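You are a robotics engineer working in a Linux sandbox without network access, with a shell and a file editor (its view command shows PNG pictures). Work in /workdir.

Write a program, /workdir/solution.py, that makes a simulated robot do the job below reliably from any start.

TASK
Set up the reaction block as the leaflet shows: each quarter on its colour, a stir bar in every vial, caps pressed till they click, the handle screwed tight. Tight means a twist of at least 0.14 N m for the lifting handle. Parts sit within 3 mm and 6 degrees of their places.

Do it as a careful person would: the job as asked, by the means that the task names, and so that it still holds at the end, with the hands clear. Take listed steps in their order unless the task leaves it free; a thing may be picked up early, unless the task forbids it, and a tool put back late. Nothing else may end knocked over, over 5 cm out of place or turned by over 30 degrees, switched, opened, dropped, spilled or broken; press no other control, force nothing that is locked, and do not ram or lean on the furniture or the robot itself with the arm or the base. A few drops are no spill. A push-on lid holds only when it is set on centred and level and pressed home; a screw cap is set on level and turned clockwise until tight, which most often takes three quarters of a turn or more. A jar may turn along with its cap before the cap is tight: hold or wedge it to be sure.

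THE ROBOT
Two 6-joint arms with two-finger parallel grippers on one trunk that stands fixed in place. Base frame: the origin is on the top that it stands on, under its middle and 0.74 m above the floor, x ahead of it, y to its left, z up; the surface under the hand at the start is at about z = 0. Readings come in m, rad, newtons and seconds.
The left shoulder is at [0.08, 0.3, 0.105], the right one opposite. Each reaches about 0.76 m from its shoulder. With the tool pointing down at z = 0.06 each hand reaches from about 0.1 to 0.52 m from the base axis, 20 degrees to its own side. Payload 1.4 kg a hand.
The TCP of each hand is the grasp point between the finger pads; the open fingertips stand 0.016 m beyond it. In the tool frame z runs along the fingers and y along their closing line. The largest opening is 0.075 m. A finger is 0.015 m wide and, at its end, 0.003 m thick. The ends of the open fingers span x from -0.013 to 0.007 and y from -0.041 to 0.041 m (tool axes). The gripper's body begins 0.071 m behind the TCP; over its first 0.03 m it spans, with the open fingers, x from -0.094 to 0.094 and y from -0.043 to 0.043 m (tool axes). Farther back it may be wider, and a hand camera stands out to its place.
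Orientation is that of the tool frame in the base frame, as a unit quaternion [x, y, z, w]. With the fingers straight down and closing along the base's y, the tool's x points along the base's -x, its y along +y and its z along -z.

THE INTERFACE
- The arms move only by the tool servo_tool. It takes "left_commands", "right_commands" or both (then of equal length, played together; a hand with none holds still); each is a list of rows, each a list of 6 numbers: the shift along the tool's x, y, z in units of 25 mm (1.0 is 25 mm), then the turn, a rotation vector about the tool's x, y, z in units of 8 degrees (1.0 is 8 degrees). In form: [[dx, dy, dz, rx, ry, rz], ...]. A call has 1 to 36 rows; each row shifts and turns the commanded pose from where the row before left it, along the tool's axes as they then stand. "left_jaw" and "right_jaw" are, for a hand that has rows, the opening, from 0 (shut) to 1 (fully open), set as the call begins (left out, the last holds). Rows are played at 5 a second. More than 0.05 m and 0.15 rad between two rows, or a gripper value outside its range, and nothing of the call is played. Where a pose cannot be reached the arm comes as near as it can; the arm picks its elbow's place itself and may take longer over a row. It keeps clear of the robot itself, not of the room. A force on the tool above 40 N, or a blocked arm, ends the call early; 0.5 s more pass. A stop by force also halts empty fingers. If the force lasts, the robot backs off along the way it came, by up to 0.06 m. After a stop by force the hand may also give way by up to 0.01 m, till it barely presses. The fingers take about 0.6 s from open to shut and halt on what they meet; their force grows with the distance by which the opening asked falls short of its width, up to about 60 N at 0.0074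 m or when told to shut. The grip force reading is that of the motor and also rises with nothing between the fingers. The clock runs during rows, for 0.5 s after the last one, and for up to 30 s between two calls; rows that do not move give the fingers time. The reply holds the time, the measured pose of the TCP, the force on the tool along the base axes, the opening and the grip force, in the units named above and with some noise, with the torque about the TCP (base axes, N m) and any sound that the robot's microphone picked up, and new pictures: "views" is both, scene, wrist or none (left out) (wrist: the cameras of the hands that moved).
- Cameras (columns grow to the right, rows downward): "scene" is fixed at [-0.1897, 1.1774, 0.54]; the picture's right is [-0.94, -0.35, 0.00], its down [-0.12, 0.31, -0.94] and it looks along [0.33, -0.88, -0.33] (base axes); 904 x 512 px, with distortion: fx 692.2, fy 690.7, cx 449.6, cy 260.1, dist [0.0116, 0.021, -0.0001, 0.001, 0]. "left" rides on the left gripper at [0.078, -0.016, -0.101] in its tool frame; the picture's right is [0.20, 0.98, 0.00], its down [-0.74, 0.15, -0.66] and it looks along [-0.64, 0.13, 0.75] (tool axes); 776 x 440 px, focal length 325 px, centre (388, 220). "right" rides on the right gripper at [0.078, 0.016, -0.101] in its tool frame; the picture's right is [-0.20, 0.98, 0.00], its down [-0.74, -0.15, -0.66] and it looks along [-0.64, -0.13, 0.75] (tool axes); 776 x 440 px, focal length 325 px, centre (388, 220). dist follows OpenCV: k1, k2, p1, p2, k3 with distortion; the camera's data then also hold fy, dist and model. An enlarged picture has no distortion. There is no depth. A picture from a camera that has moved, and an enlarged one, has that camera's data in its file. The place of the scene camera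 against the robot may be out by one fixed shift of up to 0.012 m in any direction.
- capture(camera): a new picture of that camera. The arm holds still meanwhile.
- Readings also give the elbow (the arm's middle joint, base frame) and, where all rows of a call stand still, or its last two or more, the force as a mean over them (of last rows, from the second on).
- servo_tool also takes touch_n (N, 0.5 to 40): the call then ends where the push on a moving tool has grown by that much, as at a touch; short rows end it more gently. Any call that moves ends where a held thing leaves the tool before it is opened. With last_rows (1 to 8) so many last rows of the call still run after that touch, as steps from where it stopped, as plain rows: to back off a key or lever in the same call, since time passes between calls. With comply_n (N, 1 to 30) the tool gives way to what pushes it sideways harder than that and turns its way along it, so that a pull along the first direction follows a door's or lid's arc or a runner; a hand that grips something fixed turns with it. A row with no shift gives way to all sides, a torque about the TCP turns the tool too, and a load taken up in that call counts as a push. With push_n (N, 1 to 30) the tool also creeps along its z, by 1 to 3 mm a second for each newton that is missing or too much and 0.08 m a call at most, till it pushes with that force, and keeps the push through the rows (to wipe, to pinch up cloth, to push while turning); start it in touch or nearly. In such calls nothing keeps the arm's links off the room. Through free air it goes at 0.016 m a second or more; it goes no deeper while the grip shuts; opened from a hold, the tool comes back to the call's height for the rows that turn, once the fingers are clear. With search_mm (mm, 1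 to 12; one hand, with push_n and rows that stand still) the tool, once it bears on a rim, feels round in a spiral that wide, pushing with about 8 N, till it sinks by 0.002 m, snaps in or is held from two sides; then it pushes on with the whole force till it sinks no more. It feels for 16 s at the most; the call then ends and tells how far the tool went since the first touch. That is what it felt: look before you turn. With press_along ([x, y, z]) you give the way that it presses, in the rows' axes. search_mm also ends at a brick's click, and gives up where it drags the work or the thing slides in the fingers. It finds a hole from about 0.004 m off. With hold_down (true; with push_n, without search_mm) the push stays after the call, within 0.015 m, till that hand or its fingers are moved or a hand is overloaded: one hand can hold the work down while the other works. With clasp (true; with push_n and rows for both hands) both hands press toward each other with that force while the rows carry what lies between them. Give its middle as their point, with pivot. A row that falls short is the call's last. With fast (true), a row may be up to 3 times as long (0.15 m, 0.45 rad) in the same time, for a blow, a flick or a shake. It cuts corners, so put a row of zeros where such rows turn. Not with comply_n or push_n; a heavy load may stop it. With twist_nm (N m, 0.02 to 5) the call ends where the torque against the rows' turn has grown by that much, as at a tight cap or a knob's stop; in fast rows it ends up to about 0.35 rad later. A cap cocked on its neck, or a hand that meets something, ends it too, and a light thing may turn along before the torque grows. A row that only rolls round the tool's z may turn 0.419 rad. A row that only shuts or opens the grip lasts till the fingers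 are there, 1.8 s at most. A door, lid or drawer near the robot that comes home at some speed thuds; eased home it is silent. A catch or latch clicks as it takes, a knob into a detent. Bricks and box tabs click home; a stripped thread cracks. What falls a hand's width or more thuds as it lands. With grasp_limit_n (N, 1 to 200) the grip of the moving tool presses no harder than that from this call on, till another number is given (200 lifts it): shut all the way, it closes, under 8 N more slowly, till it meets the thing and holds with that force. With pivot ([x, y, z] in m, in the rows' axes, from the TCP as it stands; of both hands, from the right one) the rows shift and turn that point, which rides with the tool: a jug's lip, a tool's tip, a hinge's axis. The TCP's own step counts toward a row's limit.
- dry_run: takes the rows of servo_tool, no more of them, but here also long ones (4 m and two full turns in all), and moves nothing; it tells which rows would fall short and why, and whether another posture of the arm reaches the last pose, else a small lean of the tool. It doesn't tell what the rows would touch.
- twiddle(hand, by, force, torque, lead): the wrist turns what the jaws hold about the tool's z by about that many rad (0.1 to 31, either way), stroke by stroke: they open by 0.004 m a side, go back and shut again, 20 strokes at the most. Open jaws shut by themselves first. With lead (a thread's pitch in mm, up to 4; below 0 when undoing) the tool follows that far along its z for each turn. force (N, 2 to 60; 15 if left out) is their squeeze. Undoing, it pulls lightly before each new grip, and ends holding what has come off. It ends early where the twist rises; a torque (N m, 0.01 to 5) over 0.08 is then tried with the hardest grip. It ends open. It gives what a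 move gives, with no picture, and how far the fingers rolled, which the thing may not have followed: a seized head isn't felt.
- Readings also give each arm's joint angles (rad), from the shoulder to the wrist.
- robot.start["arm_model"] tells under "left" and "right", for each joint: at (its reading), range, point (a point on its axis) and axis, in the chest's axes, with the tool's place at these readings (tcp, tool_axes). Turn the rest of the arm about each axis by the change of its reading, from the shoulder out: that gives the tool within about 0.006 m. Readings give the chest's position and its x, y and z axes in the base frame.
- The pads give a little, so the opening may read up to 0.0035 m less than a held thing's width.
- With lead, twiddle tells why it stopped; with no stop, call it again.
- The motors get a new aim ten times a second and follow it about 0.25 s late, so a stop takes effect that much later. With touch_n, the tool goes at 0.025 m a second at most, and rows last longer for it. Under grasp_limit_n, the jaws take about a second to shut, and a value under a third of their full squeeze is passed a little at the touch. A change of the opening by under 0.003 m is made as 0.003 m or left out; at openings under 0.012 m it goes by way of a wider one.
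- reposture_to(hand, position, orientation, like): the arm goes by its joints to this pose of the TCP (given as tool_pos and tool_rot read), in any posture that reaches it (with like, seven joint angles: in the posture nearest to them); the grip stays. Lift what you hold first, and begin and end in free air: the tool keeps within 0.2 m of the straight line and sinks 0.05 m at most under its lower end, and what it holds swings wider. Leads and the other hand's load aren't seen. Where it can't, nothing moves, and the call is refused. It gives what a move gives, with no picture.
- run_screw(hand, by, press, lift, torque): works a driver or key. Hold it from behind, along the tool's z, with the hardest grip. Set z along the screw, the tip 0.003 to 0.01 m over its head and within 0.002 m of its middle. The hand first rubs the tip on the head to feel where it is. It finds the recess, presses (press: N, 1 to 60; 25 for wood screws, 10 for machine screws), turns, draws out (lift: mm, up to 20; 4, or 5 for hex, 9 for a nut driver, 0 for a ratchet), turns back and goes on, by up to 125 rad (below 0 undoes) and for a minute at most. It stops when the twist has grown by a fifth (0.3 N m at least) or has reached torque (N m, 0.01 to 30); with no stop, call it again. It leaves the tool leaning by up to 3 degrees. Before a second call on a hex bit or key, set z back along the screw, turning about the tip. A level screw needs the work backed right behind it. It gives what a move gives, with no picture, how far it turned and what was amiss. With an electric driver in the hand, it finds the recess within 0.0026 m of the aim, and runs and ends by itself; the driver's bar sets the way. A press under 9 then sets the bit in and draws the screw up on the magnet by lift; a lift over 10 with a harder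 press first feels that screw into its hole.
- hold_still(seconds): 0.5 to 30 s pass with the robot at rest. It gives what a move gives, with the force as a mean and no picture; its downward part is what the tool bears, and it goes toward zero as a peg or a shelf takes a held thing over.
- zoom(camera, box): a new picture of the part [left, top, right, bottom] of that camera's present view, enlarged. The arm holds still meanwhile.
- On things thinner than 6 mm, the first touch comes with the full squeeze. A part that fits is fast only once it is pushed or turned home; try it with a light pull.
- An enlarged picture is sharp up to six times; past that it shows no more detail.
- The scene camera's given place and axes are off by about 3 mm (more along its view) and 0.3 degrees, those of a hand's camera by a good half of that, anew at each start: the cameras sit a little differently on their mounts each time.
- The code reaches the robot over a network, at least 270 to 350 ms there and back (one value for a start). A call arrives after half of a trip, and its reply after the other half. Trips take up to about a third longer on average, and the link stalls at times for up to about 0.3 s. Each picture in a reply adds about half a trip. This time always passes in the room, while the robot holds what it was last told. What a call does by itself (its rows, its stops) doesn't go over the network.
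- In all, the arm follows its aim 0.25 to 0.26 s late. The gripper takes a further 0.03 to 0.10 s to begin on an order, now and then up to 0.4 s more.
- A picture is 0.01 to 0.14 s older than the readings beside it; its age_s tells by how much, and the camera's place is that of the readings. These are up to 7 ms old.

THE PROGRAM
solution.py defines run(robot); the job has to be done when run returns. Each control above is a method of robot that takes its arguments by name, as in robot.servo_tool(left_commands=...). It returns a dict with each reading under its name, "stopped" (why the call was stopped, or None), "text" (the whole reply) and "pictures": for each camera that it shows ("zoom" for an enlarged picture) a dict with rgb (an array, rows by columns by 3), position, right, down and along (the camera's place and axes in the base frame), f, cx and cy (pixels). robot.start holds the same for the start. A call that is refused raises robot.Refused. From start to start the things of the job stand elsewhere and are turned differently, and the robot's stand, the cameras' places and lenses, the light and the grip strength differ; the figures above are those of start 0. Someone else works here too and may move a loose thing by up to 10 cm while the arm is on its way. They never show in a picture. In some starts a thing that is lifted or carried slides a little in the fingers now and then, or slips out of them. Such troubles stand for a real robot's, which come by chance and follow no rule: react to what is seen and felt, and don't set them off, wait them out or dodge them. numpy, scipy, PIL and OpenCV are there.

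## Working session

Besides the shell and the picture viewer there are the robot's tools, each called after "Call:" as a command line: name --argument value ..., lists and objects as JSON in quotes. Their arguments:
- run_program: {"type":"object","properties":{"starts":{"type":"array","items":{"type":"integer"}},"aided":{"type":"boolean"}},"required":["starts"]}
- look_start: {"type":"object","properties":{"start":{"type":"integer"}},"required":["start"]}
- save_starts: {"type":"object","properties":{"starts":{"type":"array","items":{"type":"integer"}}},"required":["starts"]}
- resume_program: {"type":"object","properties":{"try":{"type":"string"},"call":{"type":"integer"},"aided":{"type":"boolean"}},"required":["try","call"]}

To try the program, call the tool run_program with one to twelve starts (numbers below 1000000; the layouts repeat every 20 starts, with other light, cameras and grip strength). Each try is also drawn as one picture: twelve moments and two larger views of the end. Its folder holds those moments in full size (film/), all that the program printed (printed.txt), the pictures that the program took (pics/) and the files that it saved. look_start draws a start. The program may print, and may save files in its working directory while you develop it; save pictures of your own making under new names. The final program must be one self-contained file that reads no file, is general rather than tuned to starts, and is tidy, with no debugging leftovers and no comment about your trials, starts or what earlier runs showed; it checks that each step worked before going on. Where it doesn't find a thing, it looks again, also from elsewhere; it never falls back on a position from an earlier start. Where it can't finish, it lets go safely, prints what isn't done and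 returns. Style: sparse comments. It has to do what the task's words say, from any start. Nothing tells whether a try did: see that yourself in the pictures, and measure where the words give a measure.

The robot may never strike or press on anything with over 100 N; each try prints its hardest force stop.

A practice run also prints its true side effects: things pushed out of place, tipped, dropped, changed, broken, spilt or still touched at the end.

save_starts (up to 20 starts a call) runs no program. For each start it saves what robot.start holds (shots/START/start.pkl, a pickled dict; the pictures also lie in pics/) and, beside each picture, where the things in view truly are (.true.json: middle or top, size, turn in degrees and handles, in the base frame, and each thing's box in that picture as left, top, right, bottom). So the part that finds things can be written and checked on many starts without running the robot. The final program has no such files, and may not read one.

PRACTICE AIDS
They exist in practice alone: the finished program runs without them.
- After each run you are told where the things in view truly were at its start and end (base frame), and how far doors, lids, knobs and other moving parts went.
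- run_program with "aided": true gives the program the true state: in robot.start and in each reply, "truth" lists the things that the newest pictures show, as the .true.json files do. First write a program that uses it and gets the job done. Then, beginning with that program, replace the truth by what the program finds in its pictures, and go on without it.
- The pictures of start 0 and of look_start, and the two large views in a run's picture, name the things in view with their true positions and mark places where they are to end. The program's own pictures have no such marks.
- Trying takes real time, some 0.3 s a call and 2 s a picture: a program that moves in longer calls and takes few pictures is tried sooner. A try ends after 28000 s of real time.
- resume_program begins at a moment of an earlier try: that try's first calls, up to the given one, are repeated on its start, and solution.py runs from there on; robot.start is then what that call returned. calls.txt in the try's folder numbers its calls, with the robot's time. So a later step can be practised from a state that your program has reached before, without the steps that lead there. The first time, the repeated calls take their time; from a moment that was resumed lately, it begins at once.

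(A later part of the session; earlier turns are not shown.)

View /workdir/view/m.png

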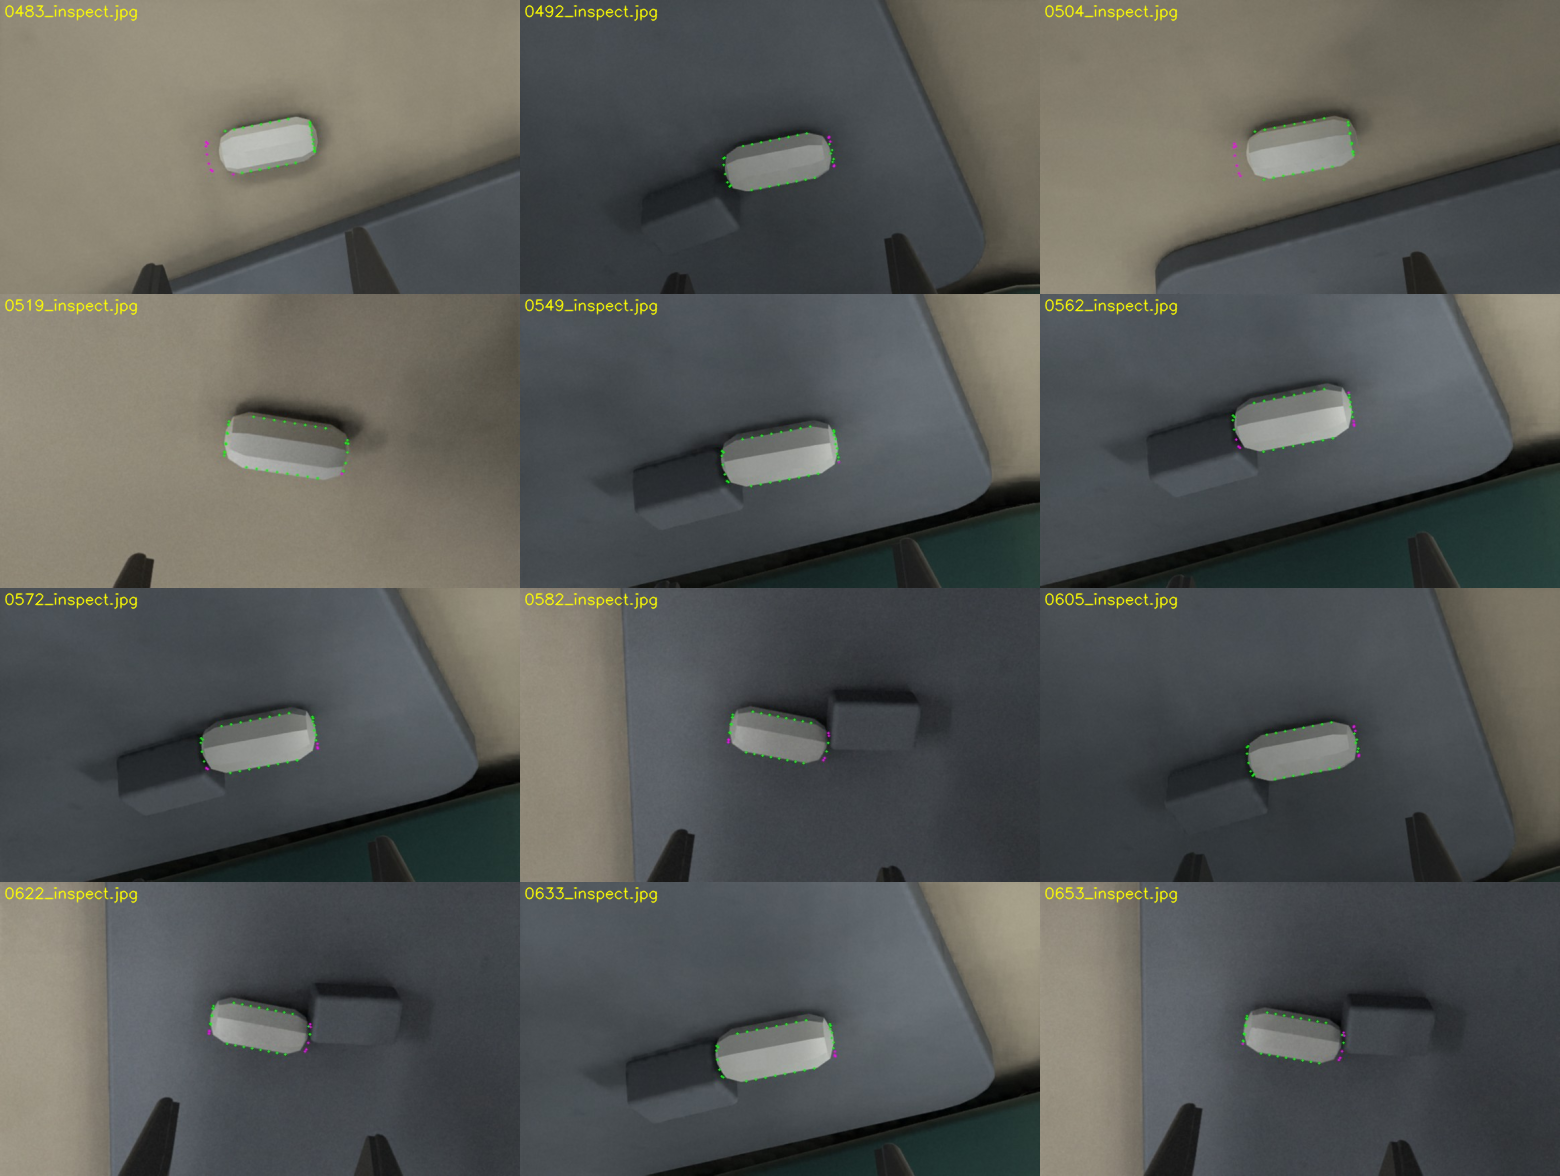

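```bash
cd /workdir; cat src/d_fit.py src/c_view.py
```

```text
HUES = {"red": 0, "orange": 24, "yellow": 46, "green": 134, "blue": 222, "teal": 165}


def hsv(rgb):
    flat = np.asarray(rgb, np.float32).reshape(-1, 1, 3) / 255
    return cv2.cvtColor(flat, cv2.COLOR_RGB2HSV).reshape(np.shape(rgb))


def ramp(x, zero, one):
    return np.clip((x - zero) / (one - zero), 0, 1)


def likeness(rgb, paint):
    h, s, v = np.moveaxis(hsv(rgb), -1, 0)
    if paint in HUES:
        wide = 2.0 if paint in ("green", "blue") else 1.0
        return ramp(abs((h - HUES[paint] + 180) % 360 - 180), 16 * wide, 8 * wide) * ramp(s, 0.3, 0.45) * ramp(v, 0.03, 0.08)
    if paint == "white":
        return ramp(s, 0.3, 0.18) * ramp(v, 0.2, 0.35)
    if paint == "black":
        return ramp(v, 0.4, 0.25)
    return ramp(s, 0.5, 0.3)


def contrast(inner, outer, paint):
    """How much the step between two colours looks like the border of a face with that paint."""
    step = (inner - outer) / (40 + (inner + outer).mean(-1, keepdims=True) / 2)
    lighter = step.mean(-1)
    size = abs(lighter) + 1.5 * norm(step - lighter[..., None])
    if paint == "label":
        return np.maximum(lighter, 0) / (abs(lighter) + 0.08) * likeness(inner, "white")
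    if paint == "band":
        return size / (size + 0.12) * likeness(inner, "white") * (0.6 + 0.4 * (lighter > 0))
    if paint in ("rim", "fold", "fine"):
        beyond = likeness(outer, "orange")
        return size / (size + 0.15) * likeness(inner, "orange") * (1 - 0.7 * beyond if paint == "rim" else beyond)
    return size / (size + 0.15) * (0.7 if paint == "shiny" else likeness(inner, paint))


def hidden(P, eye, blockers):
    way = unit(eye - P)
    out = np.zeros(len(P), bool)
    steps = np.r_[np.arange(0.0015, 0.07, 0.002), np.arange(0.07, 0.16, 0.004)]
    for shape, T in blockers:
        middle = put(T, shape.middle) - P
        near = np.flatnonzero(~out & (norm(np.cross(middle, way)) < shape.bound))
        if len(near):
            Q = put(inv(T), (P[near, None] + way[near, None] * steps[:, None]).reshape(-1, 3))
            out[near] = shape.hides(Q).reshape(len(near), -1).any(1)
    return out


class Trace:
    """The edges of one part that one view can show."""

    def __init__(self, view, part, others=()):
        self.view, self.part = view, part
        T = part.pose_in(view)
        edges = part.shape.edges(put(inv(T), view.eye))
        P, along, inward = (np.concatenate([e[k] for e in edges]) for k in range(3))
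        paint = np.concatenate([[e[3]] * len(e[0]) for e in edges])
        keep = view.open_at(view.pixel(put(T, P))) & ((paint != "fine") | (view.f > 2500 * norm(view.eye - T[:3, 3])))
        keep[keep] = ~hidden(put(T, P[keep]), view.eye, [(p.shape, p.pose_in(view)) for p in {part, *others}])
        self.P, self.along, self.inward, self.paint = P[keep], along[keep], inward[keep], paint[keep]

    def project(self):
        view, T = self.view, self.part.pose_in(self.view)
        self.world = put(T, self.P)
        self.uv = view.pixel(self.world)
        self.scale = view.f / np.maximum(put(view.back, self.world)[:, 2], 0.02)

    def orient(self):
        self.project()
        view, T = self.view, self.part.pose_in(self.view)
        self.tangent = unit(view.pixel(put(T, self.P + 1e-4 * self.along)) - self.uv)
        normal = self.tangent[:, ::-1] * [1, -1]
        side = ((view.pixel(put(T, self.P + 1e-4 * self.inward)) - self.uv) * normal).sum(1)
        self.normal = normal * np.where(side < 0, -1, 1)[:, None]

    def border(self, inner, outer):
        """How much each pair of colours looks like the two sides of its edge."""
        strength = np.zeros(inner.shape[:-1])
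        for paint in set(self.paint):
            i = self.paint == paint
            strength[i] = contrast(inner[i], outer[i], paint)
        return strength

    def votes(self, shifts):
        """How much of the outline fits after each of these shifts in the picture."""
        sides = [self.uv[:, None] + shifts + (self.normal * self.scale[:, None] * d)[:, None] for d in (0.001, -0.001)]
        strength = self.border(*(np.float32(self.view.pick(self.view.smooth, uv)) for uv in sides))
        return (strength * self.view.open_at(sides[0]) * self.view.open_at(sides[1])).sum(0)

    def search(self, reach):
        self.orient()
        view, width = self.view, np.maximum(reach * self.scale, 1.5)
        k = np.arange(-10, 11)
        step = np.maximum(width / 5, 0.7)
        spots = self.uv[:, None] + self.normal[:, None] * (step[:, None] * k)[..., None]
        colours = sum(view.sample(spots + self.tangent[:, None] * t) for t in (-2, 0, 2)) / 3
        strength = self.border(colours[:, 2:], colours[:, :-2]) * view.open_at(spots[:, 2:]) * view.open_at(spots[:, :-2])
        slope = norm(colours[:, 2:] - colours[:, :-2]) + 1e-3
        peak = (slope[:, 1:-1] >= slope[:, 2:]) & (slope[:, 1:-1] >= slope[:, :-2])
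        strength = strength[:, 1:-1] * peak
        best = (strength * np.exp(-0.5 * (step[:, None] * k[2:-2] / width[:, None]) ** 2)).argmax(1)
        rows = np.arange(len(best))
        a, b, c = (slope[rows, best + j] for j in range(3))
        offset = step * (k[2:-2][best] + np.clip((a - c) / np.minimum(2 * (a + c - 2 * b), -1e-6), -0.5, 0.5))
        self.found, self.strength = self.uv + self.normal * offset[:, None], strength[rows, best]

    def misfit(self):
        """Distances (m) from the edges found, and the directions in which they were measured."""
        self.project()
        view = self.view
        lean = -((self.uv - view.centre) * self.normal).sum(1) / view.f
        return ((self.found - self.uv) * self.normal).sum(1) / self.scale, np.c_[self.normal, lean] @ view.cam[:3, :3].T

    def agreement(self):
        error = self.misfit()[0]
        return ramp(self.strength, 0.08, 0.3) * (abs(error) < 0.0004 + 0.7 / self.scale)


def best_shift(views, parts, others, span, axes=np.eye(3), steps=21):
    """The shift of the parts, up to span each way, with which their outlines as a whole fit the pictures best, and its score."""
    shifts, score = grid(*[np.linspace(-span, span, steps)] * len(axes)) @ axes, 0
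    for view in views:
        traces = [t for t in (Trace(view, part, [*parts, *others]) for part in parts) if len(t.P)]
        for t in traces:
            t.orient()
            middle, step = t.world.mean(0), span / (0.6 * steps) * t.scale.mean()
            moves = np.round((view.pixel(middle + shifts) - view.pixel(middle)) / step) @ [1, 1j]
            cells, index = np.unique(moves, return_inverse=True)
            score = score + t.votes(np.c_[cells.real, cells.imag] * step)[index] / (sum(len(t.P) for t in traces) + 5)
    score = score - 0.06 * (norm(shifts) / span) ** 2
    return shifts[score.argmax()], score.max()


def agreement(traces):
    """How many points of these traces lie on an edge, as a share, and how many there are."""
    votes = np.concatenate([t.agreement() for t in traces] + [[]])
    return votes.sum() / (len(votes) + 3), len(votes)


def closeness(views):
    """A finer measure than agreement, for choosing between fits that both agree."""
    votes = np.concatenate([t.strength * np.exp(-0.5 * (t.misfit()[0] / (0.0001 + 0.5 / t.scale)) ** 2) for v in views for t in v.traces] + [[]])
    return votes.sum() / (len(votes) + 30)


def lever(direction, P, origin):
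    return np.c_[direction, np.cross(P - origin, direction)]


def adjust(views, parts, others=(), reach=0.004, loose=(0.0007, 0.15 * DEG)):
    """Moves parts and cameras, each as far as its doubt allows, till model edges lie on picture edges."""
    things = [*parts, *views]
    slot = {t: slice(6 * k, 6 * k + 6) for k, t in enumerate(things)}
    prior = np.zeros((6 * len(things),) * 2)
    for t in things:
        prior[slot[t], slot[t]] = np.linalg.inv(t.doubt) if t in parts else np.diag(np.repeat(loose, 3) ** -2.0)
    x = np.concatenate([t.strayed() for t in things])
    traces = []
    for k, width in enumerate(np.geomspace(reach, 0.0003, 7)):
        if k in (0, 2, 4):
            traces = [t for t in (Trace(v, p, [*parts, *others]) for v in views for p in parts) if len(t.P)]
        for t in traces:
            t.search(width)
        for shrink in (1.0, 0.6, 0.4):
            H, g = prior.copy(), -prior @ x
            for t in traces:
                error, direction = t.misfit()
                noise = np.hypot(0.0002, 0.6 / t.scale)
                weight = t.strength / (noise ** 2 + (width / 4) ** 2) / (1 + (error / (shrink * width + noise)) ** 2) ** 2
                J = np.zeros((len(error), len(x)))
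                J[:, slot[t.part]] = lever(direction, t.world, t.part.pose_in(t.view)[:3, 3])
                if t.part.holder is not t.view.arm:
                    J[:, slot[t.view]] = -lever(direction, t.world, t.view.eye)
                H += J.T @ (J * weight[:, None])
                g += J.T @ (weight * error)
            d = np.linalg.solve(H, g)
            x += d
            for t in things:
                t.nudge(d[slot[t]])
    spread = np.linalg.inv(H)
    for p in parts:
        p.match, p.points = agreement(t for t in traces if t.part is p)
    for v in views:
        v.spread, v.traces = spread[slot[v], slot[v]], [t for t in traces if t.view is v]
FINGER = np.array([[0.016, -0.005, 0.0035], [-0.010, -0.027, 0.0086], [-0.032, -0.046, 0.016],
                   [-0.046, -0.060, 0.023], [-0.057, -0.094, 0.027], [-0.072, -0.094, 0.027]])
FINGER_EDGE = 0.007


def finger_slices(gap):
    """Corners of both fingers, level by level, in the tool frame: (2, levels, 4, 3)."""
    return np.array([[[[x, side * (gap / 2 + t), z] for x in (FINGER_EDGE, back) for t in (0, thick)]
                      for z, back, thick in FINGER] for side in (-1, 1)])


class View:
    def __init__(self, picture, arm):
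        self.arm, self.joints, self.gap = arm, arm.joints(), arm.gap
        self.f, self.centre = picture["f"], np.array([picture["cx"], picture["cy"]]) - 0.5
        self.size = np.array(picture["rgb"].shape[1::-1])
        balanced = picture["rgb"][..., :3].astype(np.float32) * arm.balance
        self.smooth = np.clip(cv2.GaussianBlur(balanced, (0, 0), 0.7) + 0.5, 0, 255).astype(np.uint8)
        self.update()
        self.free = self.unmasked()

    def update(self):
        self.expected = self.arm.true_pose(self.joints) @ self.arm.lens
        self.place(self.expected)

    def strayed(self):
        return change(self.expected, self.cam)

    def place(self, cam):
        self.cam, self.eye, self.back, self.tool = cam, cam[:3, 3], inv(cam), cam @ inv(self.arm.lens)

    def nudge(self, x):
        self.place(nudged(self.cam, x))

    def pixel(self, P):
        Q = put(self.back, P)
        return self.centre + self.f * Q[..., :2] / np.maximum(Q[..., 2:], 0.005)

    def ray(self, uv):
        d = (np.asarray(uv, float) - self.centre) / self.f
        return unit(np.concatenate([d, np.ones(d.shape[:-1] + (1,))], -1) @ self.cam[:3, :3].T)

    def at_height(self, uv, z):
        d = self.ray(uv)
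        return self.eye + d * (z - self.eye[2]) / np.minimum(d[..., 2:], -0.02)

    def inside(self, uv, border=2):
        return ((uv > border) & (uv < self.size - 1 - border)).all(-1)

    def cover(self, bodies):
        """The pixels that these convex bodies take up."""
        mask = np.zeros(self.smooth.shape[:2], np.uint8)
        for P in bodies:
            P = P[put(self.back, P)[:, 2] > 0.005]
            if len(P):
                cv2.fillConvexPoly(mask, cv2.convexHull(np.round(np.clip(self.pixel(P), -9000, 9000)).astype(np.int32)), 1)
        k = 2 * int(self.f * 0.006) + 1
        return cv2.dilate(mask, np.ones((k, k), np.uint8)) > 0

    def unmasked(self):
        body = grid((-0.09, 0.009), (-0.045, 0.045), (-0.07, -0.088))
        fingers = [f[k:k + 2].reshape(-1, 3) for f in finger_slices(self.gap) for k in range(len(f) - 1)]
        return ~self.cover(put(self.tool, P) for P in fingers + [body])

    def pick(self, image, uv):
        i = np.clip(uv + 0.5, 0, self.size - 1).astype(int)
        return image[i[..., 1], i[..., 0]]

    def open_at(self, uv):
        return self.inside(uv) & self.pick(self.free, uv)

    def sample(self, uv, image=None):
        image = self.smooth if image is None else image
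        flat = np.clip(uv.reshape(-1, 2), 0, self.size - 1.001)
        i = flat.astype(int)
        a, b = (flat - i).T.reshape((2, -1) + (1,) * (image.ndim - 2))
        x, y = i.T
        out = (image[y, x] * (1 - a) + image[y, x + 1] * a) * (1 - b) + (image[y + 1, x] * (1 - a) + image[y + 1, x + 1] * a) * b
        return out.reshape(uv.shape[:-1] + image.shape[2:])
```

```bash
cd /workdir; cat src/g_find.py
```

```text
def outlines(view, paint):
    mask = np.uint8((likeness(view.smooth, paint) > 0.5) & view.free)
    return [c[:, 0].astype(float) for c in cv2.findContours(mask, cv2.RETR_EXTERNAL, cv2.CHAIN_APPROX_NONE)[0] if len(c) >= 16]


def find_dots(view):
    """The holder's pose from three or four of its colour dots, with their places in its frame and in the picture."""
    options = []
    for paint, angle in QUADRANT.items():
        options.append([None])
        for outline in outlines(view, paint):
            P = np.float32(view.at_height(outline, FLOOR)[:, :2])
            centre, r = cv2.minEnclosingCircle(P)
            if 0.009 < r < 0.02 and cv2.contourArea(P) > 0.45 * np.pi * r * r:
                options[-1].append((0.036 * np.exp(1j * (angle + np.pi / 4)), complex(*centre)))
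    best = (0.009, None)
    for dots in itertools.product(*options):
        if sum(d is not None for d in dots) >= 3:
            own, seen = np.array([d for d in dots if d]).T
            spin, centre = np.polyfit(own, seen, 1)
            error = abs(own * spin + centre - seen).max() + 0.003 * (4 - len(own))
            if error < best[0] and 0.72 < abs(spin) < 1.35:
                own, seen = (np.c_[z.real, z.imag, [FLOOR] * len(z)] for z in (own, seen))
                best = error, (pose([centre.real, centre.imag, 0], about(2, np.angle(spin))), own, view.pixel(seen))
    return best[1]


def measure_camera(view, stirrer):
    """Places the view's camera against the holder, however far it was off. Tells whether that worked."""
    found = find_dots(view)
    if found is None:
        return False
    P, start = put(stirrer.T, found[1]), view.cam

    def misfit(x):
        view.place(nudged(start, x))
        return np.r_[(view.pixel(P) - found[2]).ravel() / (0.004 * view.f), x / np.repeat([0.02, 0.07], 3)]

    view.place(nudged(start, least_squares(misfit, np.zeros(6), x_scale=0.01).x))
    for reach in (0.004, 0.0015):
        adjust([view], [stirrer], reach=reach, loose=(0.02, 0.1))
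    return stirrer.match > 0.55 and stirrer.points > 80


def tones(rgb):
    """Lightness, warmth and greenness, on scales on which a change of light is a mere shift."""
    logs = np.log(np.asarray(rgb, np.float32) + 6)
    return logs @ np.array([[0.3, 1, -0.5], [0.5, 0, 1], [0.2, -1, -0.5]], np.float32)


def paint_map(view, paint):
    if paint in HUES:
        return likeness(view.smooth, paint)
    light, warmth, green = np.moveaxis(tones(view.smooth), -1, 0)
    tint = abs(warmth) + abs(green)
    usual = np.median(light[view.free])
    if paint == "black":
        return ramp(light - usual, -0.45, -0.85) * ramp(tint, 0.45, 0.3)
    pale = light - 1.2 * tint
    k = int(view.f * (0.06 if paint == "label" else 0.17)) | 1
    return ramp(cv2.morphologyEx(pale, cv2.MORPH_TOPHAT, np.ones((k, k), np.uint8)), 0.1, 0.4) * ramp(tint, 0.3, 0.18)


def hulls(part):
    if isinstance(part.shape, Stirrer):
        bodies = [grid((-0.125, 0.081), (-0.08, 0.08), (0, 0.045)), barrel(0.07, [EZ * 0.05, EZ * RIM])]
    elif isinstance(part.shape, Ring):
        P = np.stack([spots(r, z, 16) for r in (Ring.inner, Ring.outer + 0.001) for z in (0, Ring.height)], 1)
        bodies = np.concatenate([P, np.roll(P, 1, 0)], 1)
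    else:
        bodies = [skin(part.shape)]
    return [put(part.T, P) for P in bodies]


def floor_map(view, parts):
    """The pixels that neither the hand nor one of these parts takes up."""
    return view.free & ~view.cover(P for part in parts for P in hulls(part))


def sight(view, known, paint):
    """Where a paint may be looked for, where it is seen, and what speaks against a part's border."""
    floor, like = floor_map(view, known), paint_map(view, paint)
    if paint == "orange":
        floor |= (like > 0.5) & floor_map(view, [p for p in known if p.shape.paint == paint])
    return view, floor, like, like + 3 * ramp(hsv(view.smooth)[..., 1], 0.45, 0.6) if paint == "label" else like


def shown(view, P):
    uv = view.pixel(P)
    return np.flatnonzero((norm(P - view.eye) < 0.5) & view.inside(uv, -0.06 * view.f))


def paint_scores(shape, poses, sights, quick=False):
    inner, outer = shape.stencil()
    inner, sums = inner[::max(1, len(inner) // 4)] if quick else inner, np.zeros((4, len(poses)))
    for view, floor, like, against in sights:
        i = shown(view, put(poses, shape.middle[None])[:, 0])
        weight = (0.25 / norm(poses[i, :3, 3] - view.eye)) ** 2
        uv = view.pixel(put(poses[i], inner))
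        ok = view.inside(uv) & view.pick(floor, uv)
        sums[:2, i] += weight * [(view.pick(like, uv) * ok).mean(1), ok.mean(1)]
        if not quick:
            uv, low = (view.pixel(put(poses[i], outer - EZ * z)) for z in (0, shape.drop))
            ok = view.inside(uv) & view.inside(low) & view.pick(floor, uv) & view.pick(floor, low)
            sums[2:, i] += weight * [(np.minimum(view.pick(against, uv), view.pick(against, low)) * ok).mean(1), ok.mean(1)]
    return (sums[0] / (sums[1] + 0.15) - (0 if quick else (sums[2] + 0.1) / (sums[3] + 0.2)))


def glass_map(view, floor):
    """Glass is a little greener than any blend of table, board and paper. Strong colours tell nothing."""
    light, warmth, green = np.moveaxis(tones(cv2.GaussianBlur(np.float32(view.smooth), (0, 0), view.f / 270)), -1, 0)
    green = green - 0.14 * warmth + 0.014 * light
    plain = floor & (abs(warmth) < 0.5) & (light > 3.7)
    green -= np.median(green[plain]) if plain.any() else 0
    plain &= (green > -0.035) & (green < 0.075)
    coarse = np.uint8(np.where(plain, green, 0)[::4, ::4] * 1000 + 100.5)
    usual = cv2.resize(cv2.medianBlur(coarse, int(view.f / 12) | 1), light.shape[::-1]) / np.float32(1000) - 0.1
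    known = cv2.erode(np.uint8(plain), np.ones((5, 5)))
    return np.stack([ramp(green - usual, 0.003, 0.018) * known, known, light], -1)


VIAL_BODY = np.vstack([heading(np.array([-0.6, 0, 0.6])) * 0.012 + EZ * z for z in (0.008, 0.016, 0.024, 0.032, 0.056)])
VIAL_BESIDE = np.vstack([grid([0], (-0.018, 0.018), (0.006, 0.018, 0.03, 0.044, 0.056)), grid([-0.015], (-0.006, 0.006), [0.068]),
                         grid([0.015], (-0.006, 0.006), [-0.006])])
VIAL_BAND = np.vstack([heading(np.array([-0.6, 0, 0.6])) * 0.0138 + EZ * z for z in (0.043, 0.032, 0.054)])


def vial_scores(shape, poses, sights, quick=False):
    sums = np.zeros((6, len(poses)))
    for view, glass in sights:
        i = shown(view, put(poses, shape.middle[None])[:, 0])
        way, axis = unit(view.eye - poses[i, :3, 3]), poses[i, :3, 2]
        side = unit(np.cross(axis, way))
        facing = pose(poses[i, :3, 3], np.stack([np.cross(side, axis), side, axis], -1))
        steep = (way * axis).sum(1)
        flipped = facing @ pose(R=about(2, np.pi * (steep < 0)))
        weight = (0.25 / norm(poses[i, :3, 3] - view.eye)) ** 2 * ramp(abs(steep), 1, 0.8)

        def read(frames, P):
            uv = view.pixel(put(frames, P))
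            return view.pick(glass, uv) * view.inside(uv)[..., None]

        sums[:2, i] += weight * read(facing, VIAL_BODY[[4, 10]] if quick else VIAL_BODY)[..., :2].mean(1).T
        if not quick:
            sums[2:4, i] += weight * read(flipped, VIAL_BESIDE)[..., :2].mean(1).T
            band = read(facing, VIAL_BAND).reshape(-1, 3, 3, 3)
            step = band[:, :1, :, 2] - band[:, 1:, :, 2]
            weight = weight * band[..., 1].mean((1, 2)) ** 2 
            sums[4:, i] += weight * [np.clip(step.min(1) * 5, -0.5, 1).mean(1), np.ones(len(i))]
    return sums[0] / (sums[1] + 0.4) - sums[2] / (sums[3] + 0.1) + 0.4 * sums[4] / (sums[5] + 0.3)


def find_leaflet(views, stirrer):
    """The longest straight border between the table and something paler behind the stirrer."""
    P = grid(np.arange(0.08, 0.4, 0.003) + stirrer.T[0, 3], np.arange(-0.62, 0.62, 0.006), [0])
    sums = np.zeros((2, len(P)), np.float32)
    for view in views:
        floor = floor_map(view, [stirrer])
        near, far = view.pixel(P - EX * 0.007), view.pixel(P + [0.004, 0, 0.006])
        ok = view.open_at(near) & view.open_at(far) & view.pick(floor, near) & (norm(P - view.eye) < 0.5)
        step = tones(view.pick(view.smooth, far[ok])) - tones(view.pick(view.smooth, near[ok]))
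        sums[:, ok] += [ramp(step[:, 1], -0.04, -0.12) * ramp(step[:, 0], -0.15, 0), np.ones(len(step))]
    rows = len(np.unique(P[:, 0]))
    border, best = (sums[0] / (sums[1] + 0.3)).reshape(rows, -1), (0.25, None)
    for slope in np.arange(-0.2, 0.21, 0.015):
        kernel = np.zeros((41, 71), np.float32)
        kernel[np.round(20 - 2 * slope * np.arange(-35, 36)).astype(int), np.arange(71)] = 1 / 71
        score = cv2.filter2D(border, -1, kernel, borderType=cv2.BORDER_CONSTANT).ravel()
        if score.max() > best[0]:
            best = score.max(), Part(Leaflet(), pose(P[score.argmax()], about(2, slope)))
    return best[1]


def level_map(views, known):
    """For each cell of the floor grid: how far round it table or board is bare, and its height."""
    sums = np.zeros((3, len(FLOOR_GRID)))
    for view in views:
        i = shown(view, FLOOR_GRID)
        uv = view.pixel(FLOOR_GRID[i] + 0.003 * EZ)
        light, warmth, green = np.moveaxis(tones(view.smooth), -1, 0)
        usual = cv2.medianBlur(np.uint8(light * 40), int(view.f / 12) | 1) / 40
        rough = (abs(light - usual) > 0.22) | (abs(warmth) > 0.55) | (abs(green) > 0.12) | (light < 3.4)
        weight = (view.inside(uv) & view.pick(floor_map(view, known), uv)) * (0.25 / norm(FLOOR_GRID[i] - view.eye)) ** 4
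        sums[:, i] += weight * [view.pick(warmth, uv), view.pick(rough, uv), np.ones(len(i))]
    sheet = lambda a: a.reshape(len(np.unique(FLOOR_GRID[:, 0])), -1)
    away = lambda cells: cv2.distanceTransform(np.pad(np.uint8(~sheet(cells)), 1), cv2.DIST_L2, 5)[1:-1, 1:-1].ravel() * 0.004
    seen, (warmth, rough) = sums[2] > 0.02, sums[:2] / (sums[2] + 1e-9)
    barred = (seen & (rough > 0.4)) | (away(seen) > 0.035)
    warm = warmth > np.percentile(warmth[seen & ~barred], [12, 80]).mean()
    warm = away(seen & warm) < away(seen & ~warm)
    table, board = away(barred | ~warm), away(barred | warm)
    return np.maximum(table, board), 0.006 * (board > table)


def peaks(poses, scores, shape, least, most, apart=0):
    ends = put(poses, shape.middle + np.outer((-1, 1), EX) * (0.02 if isinstance(shape, Quarter) else 0))
    out = []
    while len(out) < most and len(scores) and scores.max() > least:
        k = scores.argmax()
        out.append((scores[k], poses[k]))
        scores = np.where(norm(ends - ends[k]).max(1) < (apart or np.clip(shape.bound, 0.016, 0.022 if shape.opaque else 0.03)), -9, scores)
    return out


def guesses(shape, views, known, places):
    """Likely poses of such a part, with its middle over one of the places."""
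    turned = lambda poses, turns: (poses[:, None] @ turns).reshape(-1, 4, 4)
    if isinstance(shape, Vial):
        sights = [(v, glass_map(v, floor_map(v, known))) for v in views]
        low = places[vial_scores(shape, pose(places - 0.006 * EZ - 0.01 * EX), sights, True) > 0.2]
        sets = pose(places), turned(pose(low), spins(12) @ pose([-0.02, 0, 0.012], about(1, np.pi / 2)))
        sets = [poses[vial_scores(shape, poses, sights, True) > 0.15] for poses in sets]
        return [peak for poses in sets for peak in peaks(poses, vial_scores(shape, poses, sights), shape, 0.22, 7)]
    sights = [sight(v, known, shape.paint) for v in views]
    poses = pose(places + EZ * (0.012 if isinstance(shape, Bar) else 0))
    poses = poses[paint_scores(shape, poses, sights, True) > 0.2]
    if not shape.symmetric:
        poses = turned(poses, spins(20, 180) if isinstance(shape, Bar) else spins(6))
    return peaks(poses, paint_scores(shape, poses, sights), shape, 0.2, 2 * shape.count + (3 if isinstance(shape, Quarter) else 1))


def refine(part, views, known, reach=0.004):
    """Fits the part to the nearest views that show it, and leaves these as they were."""
    middle = put(part.T, part.shape.middle)
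    views = sorted((v for v in views if v.open_at(v.pixel(middle))), key=lambda v: norm(v.eye - middle) / v.f)[:4]
    cameras = [v.cam for v in views]
    adjust(views, [part], [p for p in known if norm(p.T[:3, 3] - middle) < 0.25], reach, (0.001, 0.2 * DEG))
    for view, cam in zip(views, cameras):
        view.place(cam)


def overlap(a, b):
    return a.shape.distance(put(inv(a.T) @ b.T, skin(b.shape))).min() < -0.003 or norm(a.middle - b.middle) < 0.012


def detect(shape, views, known, places):
    """Parts of that shape that the views show, the surest first."""
    found, kept = [], []
    for score, T in guesses(shape, views, known, places):
        part = Part(shape, T)
        refine(part, views, known)
        part.score = score + part.match
        found.append(part)
    for part in sorted(found, key=lambda p: -p.score):
        if part.match > 0.42 and part.score > shape.least and not any(overlap(other, part) for other in kept + known):
            kept.append(part)
    return kept


def patches(shape, views, known, centre):
    """Points near the centre, at any height, round which all views show the part's paint."""
    span, size = np.arange(-0.16, 0.161, 0.005), 0.006 if isinstance(shape, Ring) else 0.4 * shape.outer
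    P = centre * [1, 1, 0] + grid(span, span, np.arange(0.005, 0.14, 0.007))
    sums = np.zeros((2, len(P)))
    for view in views:
        like = paint_map(view, shape.paint) * floor_map(view, [p for p in known if p.shape.paint == shape.paint or shape.paint not in HUES])
        like = cv2.GaussianBlur(np.float32(like), (0, 0), size * view.f / 0.27)
        for offset in spots(0.071, 0, 12) if isinstance(shape, Ring) else [0]:
            uv = view.pixel(P + offset)
            sums += view.open_at(uv) * [np.sqrt(view.pick(like, uv)), np.ones(len(P))]
    return [T[:3, 3] for _, T in peaks(pose(P), sums[0] / (sums[1] + 0.3 * sums[1].max()), shape, 0.2, 3, 0.025)]


def fallen(shape, views, known, centre):
    """The part that the views show best near the centre, however it lies and whatever it lies on."""
    turns = [S @ pose(R=about(1, tilt * DEG) @ about(2, spin * DEG)) for tilt, spin in [(0, 0), *shape.lies]
             for S in spins(360 if shape.symmetric and tilt % 180 == 0 else 30 if isinstance(shape, Ring) else 12)]
    tries, best = [], (0, None)
    for point, T in itertools.product(patches(shape, views, known, centre), turns):
        T = pose(point) @ T @ pose((shape.drop / 2 - shape.height) * EZ)
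        shift, score = best_shift(views, [Part(shape, T)], (), 0.012, steps=9)
        tries.append((score, shifted(T, shift)))
    upright = [t for t in tries if t[1][2, 2] > 0.99]
    for _, T in [t for some, n in ((tries, 8), (upright, 2)) for t in sorted(some, key=lambda t: -t[0])[:n]]:
        part = Part(shape, T)
        for reach in (0.006, 0.003):
            part.doubt = moved_doubt(doubts(0.006, 12 * DEG), np.eye(3), part.T[:3, 3] - part.middle)
            refine(part, views, known, reach)
        if part.match > 0.5 and not any(overlap(other, part) for other in known):
            best = max(best, ((part.match - 0.4) * part.points, part), key=lambda b: b[0])
    return best[1]


def holder_guess(view, centre, paints):
    """The pose near the centre at which the holder's dots, or the quarters on them, fit their colours best."""
    span = np.arange(-0.12, 0.121, 0.004)
    poses = (centre @ pose(grid(span, span, [0]))[:, None] @ pose(R=about(2, np.arange(-40, 41, 4) * DEG))).reshape(-1, 4, 4)
    score = np.zeros(len(poses))
    for colour in QUADRANT:
        inner, outer = spots(0.009, 0, 8), spots(0.017, 0, 8)
        if colour in paints:
            inner, outer = Quarter(colour).stencil()[0], spots(0.011, Quarter.height - 0.002, 6)
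        like = likeness(view.smooth, colour) * (hsv(view.smooth)[..., 2] > 0.25)
        for P, weight in ((inner[::1 + len(inner) // 12], 1), (outer, -0.5)):
            uv = view.pixel(put(poses @ quadrant(colour), P))
            score += weight * (view.pick(like, uv) * view.open_at(uv)).mean(1)
    return poses[score.argmax()]
```

```bash
cd /workdir; cat dev/rv.py dev/state.py dev/replay.py dev/bar2.py; cat src/f_room.py src/dbg.py
```

```text
from state import *
import rec,glob,functools
solution.log=solution.shot=solution.dump=lambda *a:None
@functools.lru_cache(3)
def R(d): return rec.load(d)
def at(d,n,later=False):
    """job state from the checkpoint before (or after) call n, with the view of call n"""
    fs=sorted(glob.glob(d+'/state/*.pkl'));ks=[int(f[-8:-4]) for f in fs]
    k=min(k for k in ks if k>=n) if later else max(k for k in ks if k<n)
    c=state(fs[ks.index(k)])
    for r in R(d)[max(0,n-25):n+1]:
        if 'left_tool_pos' in r[3]:
            for a in c.arms: a.read(r[3])
    r=R(d)[n];arm=c.arms[r[2]['camera']=='right'];p=dict(next(iter(r[4].values())));p['rgb']=rec.rgb(p)
    return c,arm,View(p,arm),r[3].get('truth')
def draw(v,items,scale=1,im=None):
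    im=cv2.resize(v.smooth,None,fx=scale,fy=scale,interpolation=cv2.INTER_CUBIC) if im is None else im
    for P,col in items:
        for uv in (v.pixel(P)+.5)*scale-.5: cv2.circle(im,tuple(np.round(np.clip(uv,-999,9999)*16).astype(int)),16,col,-1,cv2.LINE_AA,4)
    return im
import sys; sys.path.insert(0,'/workdir'); sys.path.insert(0,'/workdir/dev')
import pickle, solution
from solution import *
def state(f): return solution._U(open(f,'rb')).load()
def light(d):
    import os, rec
    f=d+'/light.pkl'
    if not os.path.exists(f): pickle.dump([r[:4] for r in rec.load(d)],open(f,'wb'))
    return pickle.load(open(f,'rb'))
"""replay.py RUN starts... : replays the run with its own solution.py; saves the job state at each picture into look/"""
import sys,os,importlib.util,pickle
sys.path.insert(0,'/workdir');import rec
run=sys.argv[1]
for s in sys.argv[2:]:
    d=f'/workdir/runs/{run}_start{s}'
    spec=importlib.util.spec_from_file_location('solution',d+'/solution.py');S=importlib.util.module_from_spec(spec);sys.modules['solution']=S;spec.loader.exec_module(S)
    f=open(d+'/rec.pkl','rb');os.makedirs(d+'/look',exist_ok=True)
    def nxt():
        n,name,k,r,pics=pickle.load(f);r=dict(r);r['pictures']={c:dict(p,rgb=rec.rgb(p)) for c,p in pics.items()};return n,name,k,r
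    class Fake(S.Recorder):
        def __init__(s):
            s.n=0;s.clock=0;s.start=nxt()[3];s.Refused=KeyError;S.REC=s
        def __getattr__(s,name):
            def g(**k):
                s.n,nm,kk,r=nxt()
                assert nm==name,(s.n,nm,name)
                if r.get('truth') and r['pictures']: s.true=r['truth']
                return r
            return g
    S.log=S.shot=S.checkpoint=lambda *a:None
    robot=Fake();c=S.Job(robot);look=S.Cell.look
    def spy(self,arm,points=None):
        v=look(self,arm,points)
        if hasattr(self,'level'):
            fr=[x.function for x in __import__('inspect').stack()[1:3]];tag=fr[1] if fr[0] in('look_at_seat','look_down') else fr[0]
            keep=self.views,self.level;self.views,self.level=[],None
            caller=sys._getframe(2 if fr[0] in('look_at_seat','look_down') else 1).f_locals
            extra={k:caller[k] for k in('seat','part','reach') if k in caller}
            with open(d+'/look/%04d_%s.pkl'%(robot.n,tag),'wb') as o: S._P(o).dump((self,extra))
            self.views,self.level=keep
        return v
    S.Cell.look=spy
    try: c.work();print(s,'ok',robot.n,flush=True)
    except Exception as e: print(s,'diverged',robot.n,repr(e)[:100],flush=True)
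"""re-detect the bars in the first survey of recorded runs"""
from rv import *
import sys,re
np.set_printoptions(precision=1,suppress=True,linewidth=200)
for s in sys.argv[2:]:
    d=f'../runs/{sys.argv[1]}_start{s}';fs=sorted(glob.glob(d+'/state/*.pkl'));c=state(fs[0]);V=[]
    for r in rec.load(d)[:60]:
        if 'left_tool_pos' in r[3]:
            for a in c.arms: a.read(r[3])
        if r[1]=='capture' and len(V)<16:
            p=dict(next(iter(r[4].values())));p['rgb']=rec.rgb(p);V.append(View(p,c.arms[r[2]['camera']=='right']))
    old=[p for p in c.parts if isinstance(p.shape,Bar)];c.parts=[p for p in c.parts if p not in old]
    Bar.least=1.0
    g=detect(Bar(),V,[p for p in c.parts if not isinstance(p.shape,Leaflet)],c.places())
    print(s,'old',['%.2f'%p.score for p in old],'new',['%.2f/%.2f z%.0f%s'%(p.score,p.match,p.middle[2]*1e3,'' if any(radius(p.middle-o.middle)<.01 for o in old) else ' %s'%(p.middle[:2]*1e3)) for p in g],flush=True)
def finger_points():
    points = []
    for z in np.array([16, 13, 10, 6, 2, -3, -8, -14, -21, -29, -38, -47, -57, -71]) * 1e-3:
        back, thick = (np.interp(-z, -FINGER[:, 0], FINGER[:, k]) for k in (1, 2))
        points += [grid(np.linspace(back, FINGER_EDGE, 2 + int((FINGER_EDGE - back) / (0.006 - z / 7))), (0, thick), [z])]
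    return np.vstack(points)


def barrel(r, centres, R=np.eye(3), n=8):
    return (np.array(centres)[:, None] + r * heading(np.arange(n) * 2 * np.pi / n) @ R.T).reshape(-1, 3)


FINGER_POINTS = finger_points()
BODY_POINTS = np.vstack([grid(np.linspace(-0.094, 0.009, 8), np.linspace(-0.043, 0.043, 7), [-0.071]),
                         grid(np.linspace(-0.094, 0.009, 4), (-0.043, 0.043), [-0.09]),
                         barrel(0.03, [[-0.044, 0, z] for z in (-0.115, -0.14, -0.165, -0.19)])])
CAMERA_POINTS = np.vstack([grid((0.064, 0.079, 0.094), (-0.031, -0.016, 0), (-0.087, -0.102, -0.118)), grid((0.025, 0.045), (-0.02, 0), (-0.095, -0.115))])
WRIST_POINTS = np.vstack([grid((0.013, 0.05, 0.1), (-0.03, 0.03), (0.03, 0.1)), barrel(0.035, [[0, -0.035, 0], [0, 0.035, 0]], about(0, np.pi / 2), 6)])
FORE_POINTS = barrel(0.032, [[x, 0, 0.06] for x in (0.06, 0.11, 0.16, 0.2)], about(1, np.pi / 2), 6)
FAR = 0.03
FLOOR_GRID = grid(np.arange(-0.02, 0.66, 0.004), np.arange(-0.6, 0.68, 0.004), [0])
HIGH_POSTURE = [-0.2, 1.45, 1.3, 0]


def hand_points(arm, gap):
    finger = FINGER_POINTS + np.asarray(gap)[..., None, None] * EY / 2
    rest = np.vstack([BODY_POINTS, CAMERA_POINTS * [1, arm.side, 1]])
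    return np.concatenate([finger, finger * [1, -1, 1], np.broadcast_to(rest, finger.shape[:-2] + rest.shape)], -2)


@functools.lru_cache(None)
def skin(shape):
    P = np.vstack([e[0] for eye in heading(np.arange(3.0)) for e in shape.edges(eye)])
    return P[np.unique(np.round(P / 0.005), axis=0, return_index=True)[1]]


def load_of(arm):
    return put(arm.held.local, skin(arm.held.shape)) if arm.held else None


class Room:
    """Everything known to stand about, and the ways between."""

    def __init__(self):
        self.parts, self.ground = [], 0.105
        self.fixtures = [Part(Post(0.06, 0.08), pose()), Part(Post(0.045, 0.6), pose())]
        self.fixtures += [Part(Post(0.05, 0.15), pose([0.06, y, 0])) for y in (-0.3, 0.3)]

    def obstacles(self, skip=()):
        return [p for p in self.parts + self.fixtures if p not in skip and not p.holder]

    def distance(self, P, skip=(), floor=None):
        """How far each set of points (..., n, 3) keeps from everything, counted up to FAR."""
        sets = P.reshape((-1,) + P.shape[-2:])
        low, high = sets.min(1), sets.max(1)
        out = np.minimum(low[:, 2] - (self.ground if floor is None else floor), FAR)
        for part in self.obstacles(skip):
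            middle, reach = put(part.T, part.shape.middle), part.shape.bound + FAR
            rows = np.flatnonzero((norm(np.clip(middle, low, high) - middle) < reach) & (out > -0.004))
            if len(rows):
                D = sets[rows] - middle
                i, j = np.nonzero(np.einsum("ijk,ijk->ij", D, D) < reach ** 2)
                np.minimum.at(out, rows[i], part.shape.distance(D[i, j] @ part.T[:3, :3] + part.shape.middle))
        return out.reshape(P.shape[:-2])

    def clearance(self, arm, q, gap, load=None, skip=(), floor=None):
        upper, fore, wrist, tool = links(arm.base, q)
        hand = hand_points(arm, gap) if load is None else np.vstack([hand_points(arm, gap), load])
        motor_upper, _, _, motor_tool = links(arm.base, q - arm.params[:6])
        some = put(motor_tool, hand)
        own = np.min([tube(put(inv(motor_upper), some), 0, 0.055, 0, UPPER), tube(some - arm.base, 0, 0.065, 0, 0.165), tube(some, 0, 0.065, 0, 0.6)], (0, -1))
        points = np.concatenate([put(tool, hand), put(wrist, WRIST_POINTS), put(fore, FORE_POINTS)], -2)
        return np.minimum(np.maximum(own, 0.3 * own + 0.0045), self.distance(points, skip, floor))

    def dimness(self, eyes, targets, skip=()):
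        """A cost for looking at the targets from a low angle, or past other things."""
        way = unit(eyes - targets)
        rays = np.reshape(targets, (-1, 1, 3)) + way[:, None] * np.arange(0.015, 0.11, 0.008)[:, None]
        return 0.7 * (1 - way[:, 2] ** 2) + 1.3 * ramp(self.distance(rays, skip, -1), 0.012, -0.003)

    def stoop(self, arm, q, gap):
        """How low the hand comes, and how deep its outer parts dip among the low things on the table."""
        tool = forward(arm.base, q)
        P = put(tool, hand_points(arm, gap))
        return P[..., 2].min(-1), (ramp(radius(P - tool[..., None, :3, 3]), 0.03, 0.07) * ramp(P[..., 2], 0.03, 0.012)).max(-1)

    def free_spots(self, parts):
        """Level places on the table or a board, clear of everything, some for one arm and some for the other."""
        size, (bare, height) = max(parts[0].shape.outer + 0.004, 0.024), self.level
        P = (FLOOR_GRID + height[:, None] * EZ)[(bare > size) & (abs(FLOOR_GRID[:, 1]) < 0.5) & (FLOOR_GRID[:, 0] > 0.1)]
        body = barrel(size, [EZ * 0.02, EZ * 0.05])
        clear = self.distance(P[:, None] + np.vstack([body, EZ * 0.02]), parts if len(parts) == 1 else (), -1)
        P, clear = P[clear > 0.012], clear[clear > 0.012]
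        reach = np.array([abs(radius(P - arm.base) - 0.3) for arm in self.arms])
        out = []
        for worry in [reach.max(0), reach[0], reach[1]] * 2 + [reach.max(0)] * 2:
            crowded = sum(ramp(radius(P - p), 0.09, 0.04) for p in out)
            if len(P):
                out.append(P[(np.maximum(worry, 0.03) - 3 * clear + crowded).argmin()])
        return np.reshape(out, (-1, 3))

    def surplus(self, arm, corners, gap, load):
        """A path through the corners, and by how much it is clearer than it needs to be."""
        path = np.vstack([np.linspace(a, b, 2 + int(abs(b - a).max() / 0.02)) for a, b in zip(corners, corners[1:])])
        clear = self.clearance(arm, path, gap, load)
        run = np.r_[0, np.cumsum(norm(np.diff(forward(arm.base, path)[:, :3, 3], axis=0)))]
        wanted = np.minimum(0.02, np.minimum(min(clear[0], 0.005) + 0.1 * run, min(clear[-1], 0.005) + 0.1 * (run[-1] - run)))
        return (clear - wanted).min(), path

    def escape(self, arm, q, gap, load):
        """A place a little way off in the open, which the hand reaches from q in a straight move."""
        tool = forward(arm.base, q)
        ways = grid(np.arange(12) * 30 * DEG, np.array([5, 30, 60]) * DEG)
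        ways = np.vstack([heading(ways[:, 0]) * np.cos(ways[:, 1:]) + EZ * np.sin(ways[:, 1:]), EZ, -tool[:3, 2]]) * 0.07
        J = (forward(arm.base, q + 1e-4 * np.eye(6)[:3])[:, :3, 3] - tool[:3, 3]) / 1e-4
        ends = np.vstack([inverse(arm.base, shifted(np.tile(tool, (len(ways), 1, 1)), ways)),
                          q + np.c_[ways @ np.linalg.inv(J), 0 * ways]])
        ends = ends[(arm.leeway(ends) > min(arm.leeway(q), 0) - 1e-6) & (abs(ends - q).max(1) < 0.8)]
        if not len(ends):
            return q
        share = np.linspace(0.12, 1, 8)
        clear = self.clearance(arm, q + (ends - q)[:, None] * share[:, None], gap, load)
        height = forward(arm.base, ends)[:, 2, 3]
        return ends[((clear - 0.01 * share).min(1) + 0.1 * clear.mean(1) + 0.03 * height).argmax()]

    def route(self, arm, goal, gap, start=None):
        """A path to the goal: straight in joint space or, if need be, with the shoulder raised on the way."""
        start, best = arm.angles if start is None else start, (-np.inf, None)
        load = load_of(arm)
        least = min(arm.leeway(start), arm.leeway(goal), 0) - 1e-6
        for cramped in (False, True):
            ends = [self.escape(arm, q, gap, load) if cramped else q for q in (start, goal)]
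            raised = [[q - [q[0] * swing, lift, 0, 0, 0, 0] for swing, lift in ((0, 0), (0, 0.12), (0, 0.25), (0, 0.45), (0.3, 0.25))]
                      + [np.r_[0.7 * q[0], HIGH_POSTURE, q[5]]] for q in ends]
            ways = [[raised[0][i], raised[1][j]] for i, j in sorted(itertools.product(range(6), repeat=2), key=sum)]
            for way in ways + [[raised[0][i], raised[0][5], raised[1][5], raised[1][i]] for i in (1, 2, 4)]:
                corners = [start, ends[0], *way, ends[1], goal]
                if arm.leeway(np.array(corners)).min() >= least:
                    best = max(best, self.surplus(arm, corners, gap, load), key=lambda b: b[0])
                    if best[0] > -0.001:
                        return best[1]
        return best[1] if best[0] > -0.008 else None


import pickle, os, time, traceback
class Recorder:
    def __init__(s, robot):
        globals()['REC']=s; s.clock=0; s.r=robot; s.start=robot.start; s.Refused=robot.Refused; s.n=0; s.f=open('rec.pkl','wb'); s.keep('start',{},robot.start)
    def keep(s,name,k,r):
        pics={}
        if r.get('truth') and r.get('pictures'): s.true=r['truth']
        for c,p in (r.get('pictures') or {}).items():
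            pics[c]={a:b for a,b in p.items() if a!='rgb'}
            pics[c]['png']=cv2.imencode('.webp',p['rgb'][...,::-1],[cv2.IMWRITE_WEBP_QUALITY,101])[1] if False else cv2.imencode('.png',p['rgb'][...,::-1],[cv2.IMWRITE_PNG_COMPRESSION,1])[1]
        pickle.dump((s.n,name,k,{a:b for a,b in r.items() if a!='pictures'},pics),s.f); s.f.flush()
    true=[]
    def nearest(s,part):
        key={'Ring':'ring','Quarter':part.shape.paint+' q','Handle':'handle','Vial':'glass','Cap':'cap','Probe':'probe','Bar':'bar','Stirrer':'stirrer'}[type(part.shape).__name__]
        T=[t for t in s.true if key in t['name']]
        return min(T,key=lambda t:norm(np.array(t['centre'])-part.middle)) if T else None
    def truth(s,part):
        t=s.nearest(part)
        return t and (t['centre'],t['tilt'])
    def __getattr__(s,name):
        def f(**k):
            s.n+=1
            if s.clock>2100: raise RuntimeError('too long')
            try: r=getattr(s.r,name)(**k)
            except s.Refused as e:
                s.keep(name,k,{'refused':str(e)}); raise
            s.clock=r.get('clock',s.clock); s.keep(name,k,r); return r
        return f
def log(*a):
    with np.printoptions(precision=3,suppress=True,linewidth=200), open('log.txt','a') as f: print('[%d %.0f cpu%.0f]'%(REC.n,REC.clock,time.process_time()),*[round(float(x),4) if isinstance(x,(float,np.floating)) else x for x in a],file=f)
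def tr(part,ref=None):
    def err(p):
        t=REC.nearest(p)
        c=put(p.T,np.array([-.022,0,.059])) if isinstance(p.shape,Stirrer) else put(p.T,about(2,np.pi/4).T@np.array([.0314,.0314,.017])-EX*PITCH_CIRCLE) if isinstance(p.shape,Quarter) else p.middle
        return (np.array(t['centre'])-c,t['tilt']) if t else (np.zeros(3)*np.nan,-1)
    e,t=err(part)
    return 'TR %s tilt %d/%.0f'%(np.round((e-(err(ref)[0] if ref else 0))*1e3,1),t,np.degrees(tilt_of(part.T)))
def dump(tag,x):
    os.makedirs('dump',exist_ok=True);pickle.dump(x,open('dump/%04d_%s.pkl'%(REC.n,tag),'wb'))
def shot(v,tag):
    im=v.smooth.copy()
    for t in getattr(v,'traces',[]):
        for uv,o in zip(t.uv,t.agreement()): cv2.circle(im,tuple(np.round(np.clip(uv,-999,9999)*16).astype(int)),20,(0,255,0) if o>.5 else (255,0,255),-1,cv2.LINE_AA,4)
    os.makedirs('shot',exist_ok=True);cv2.imwrite('shot/%04d_%s.jpg'%(REC.n,tag.replace(' ','')),im[...,::-1],[cv2.IMWRITE_JPEG_QUALITY,90])
class _P(pickle.Pickler):
    def persistent_id(s,o):
        if isinstance(o,Recorder): return 'robot'
        if isinstance(o,type) and globals().get(o.__name__) is o and o.__module__==Part.__module__: return o.__name__
class _U(pickle.Unpickler):
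    def persistent_load(s,k): return globals().get('REC') if k=='robot' else globals()[k]
def checkpoint(job):
    v,job.views=job.views,[]
    os.makedirs('state',exist_ok=True)
    with open('state/%04d.pkl'%REC.n,'wb') as f: _P(f).dump(job)
    job.views=v
```

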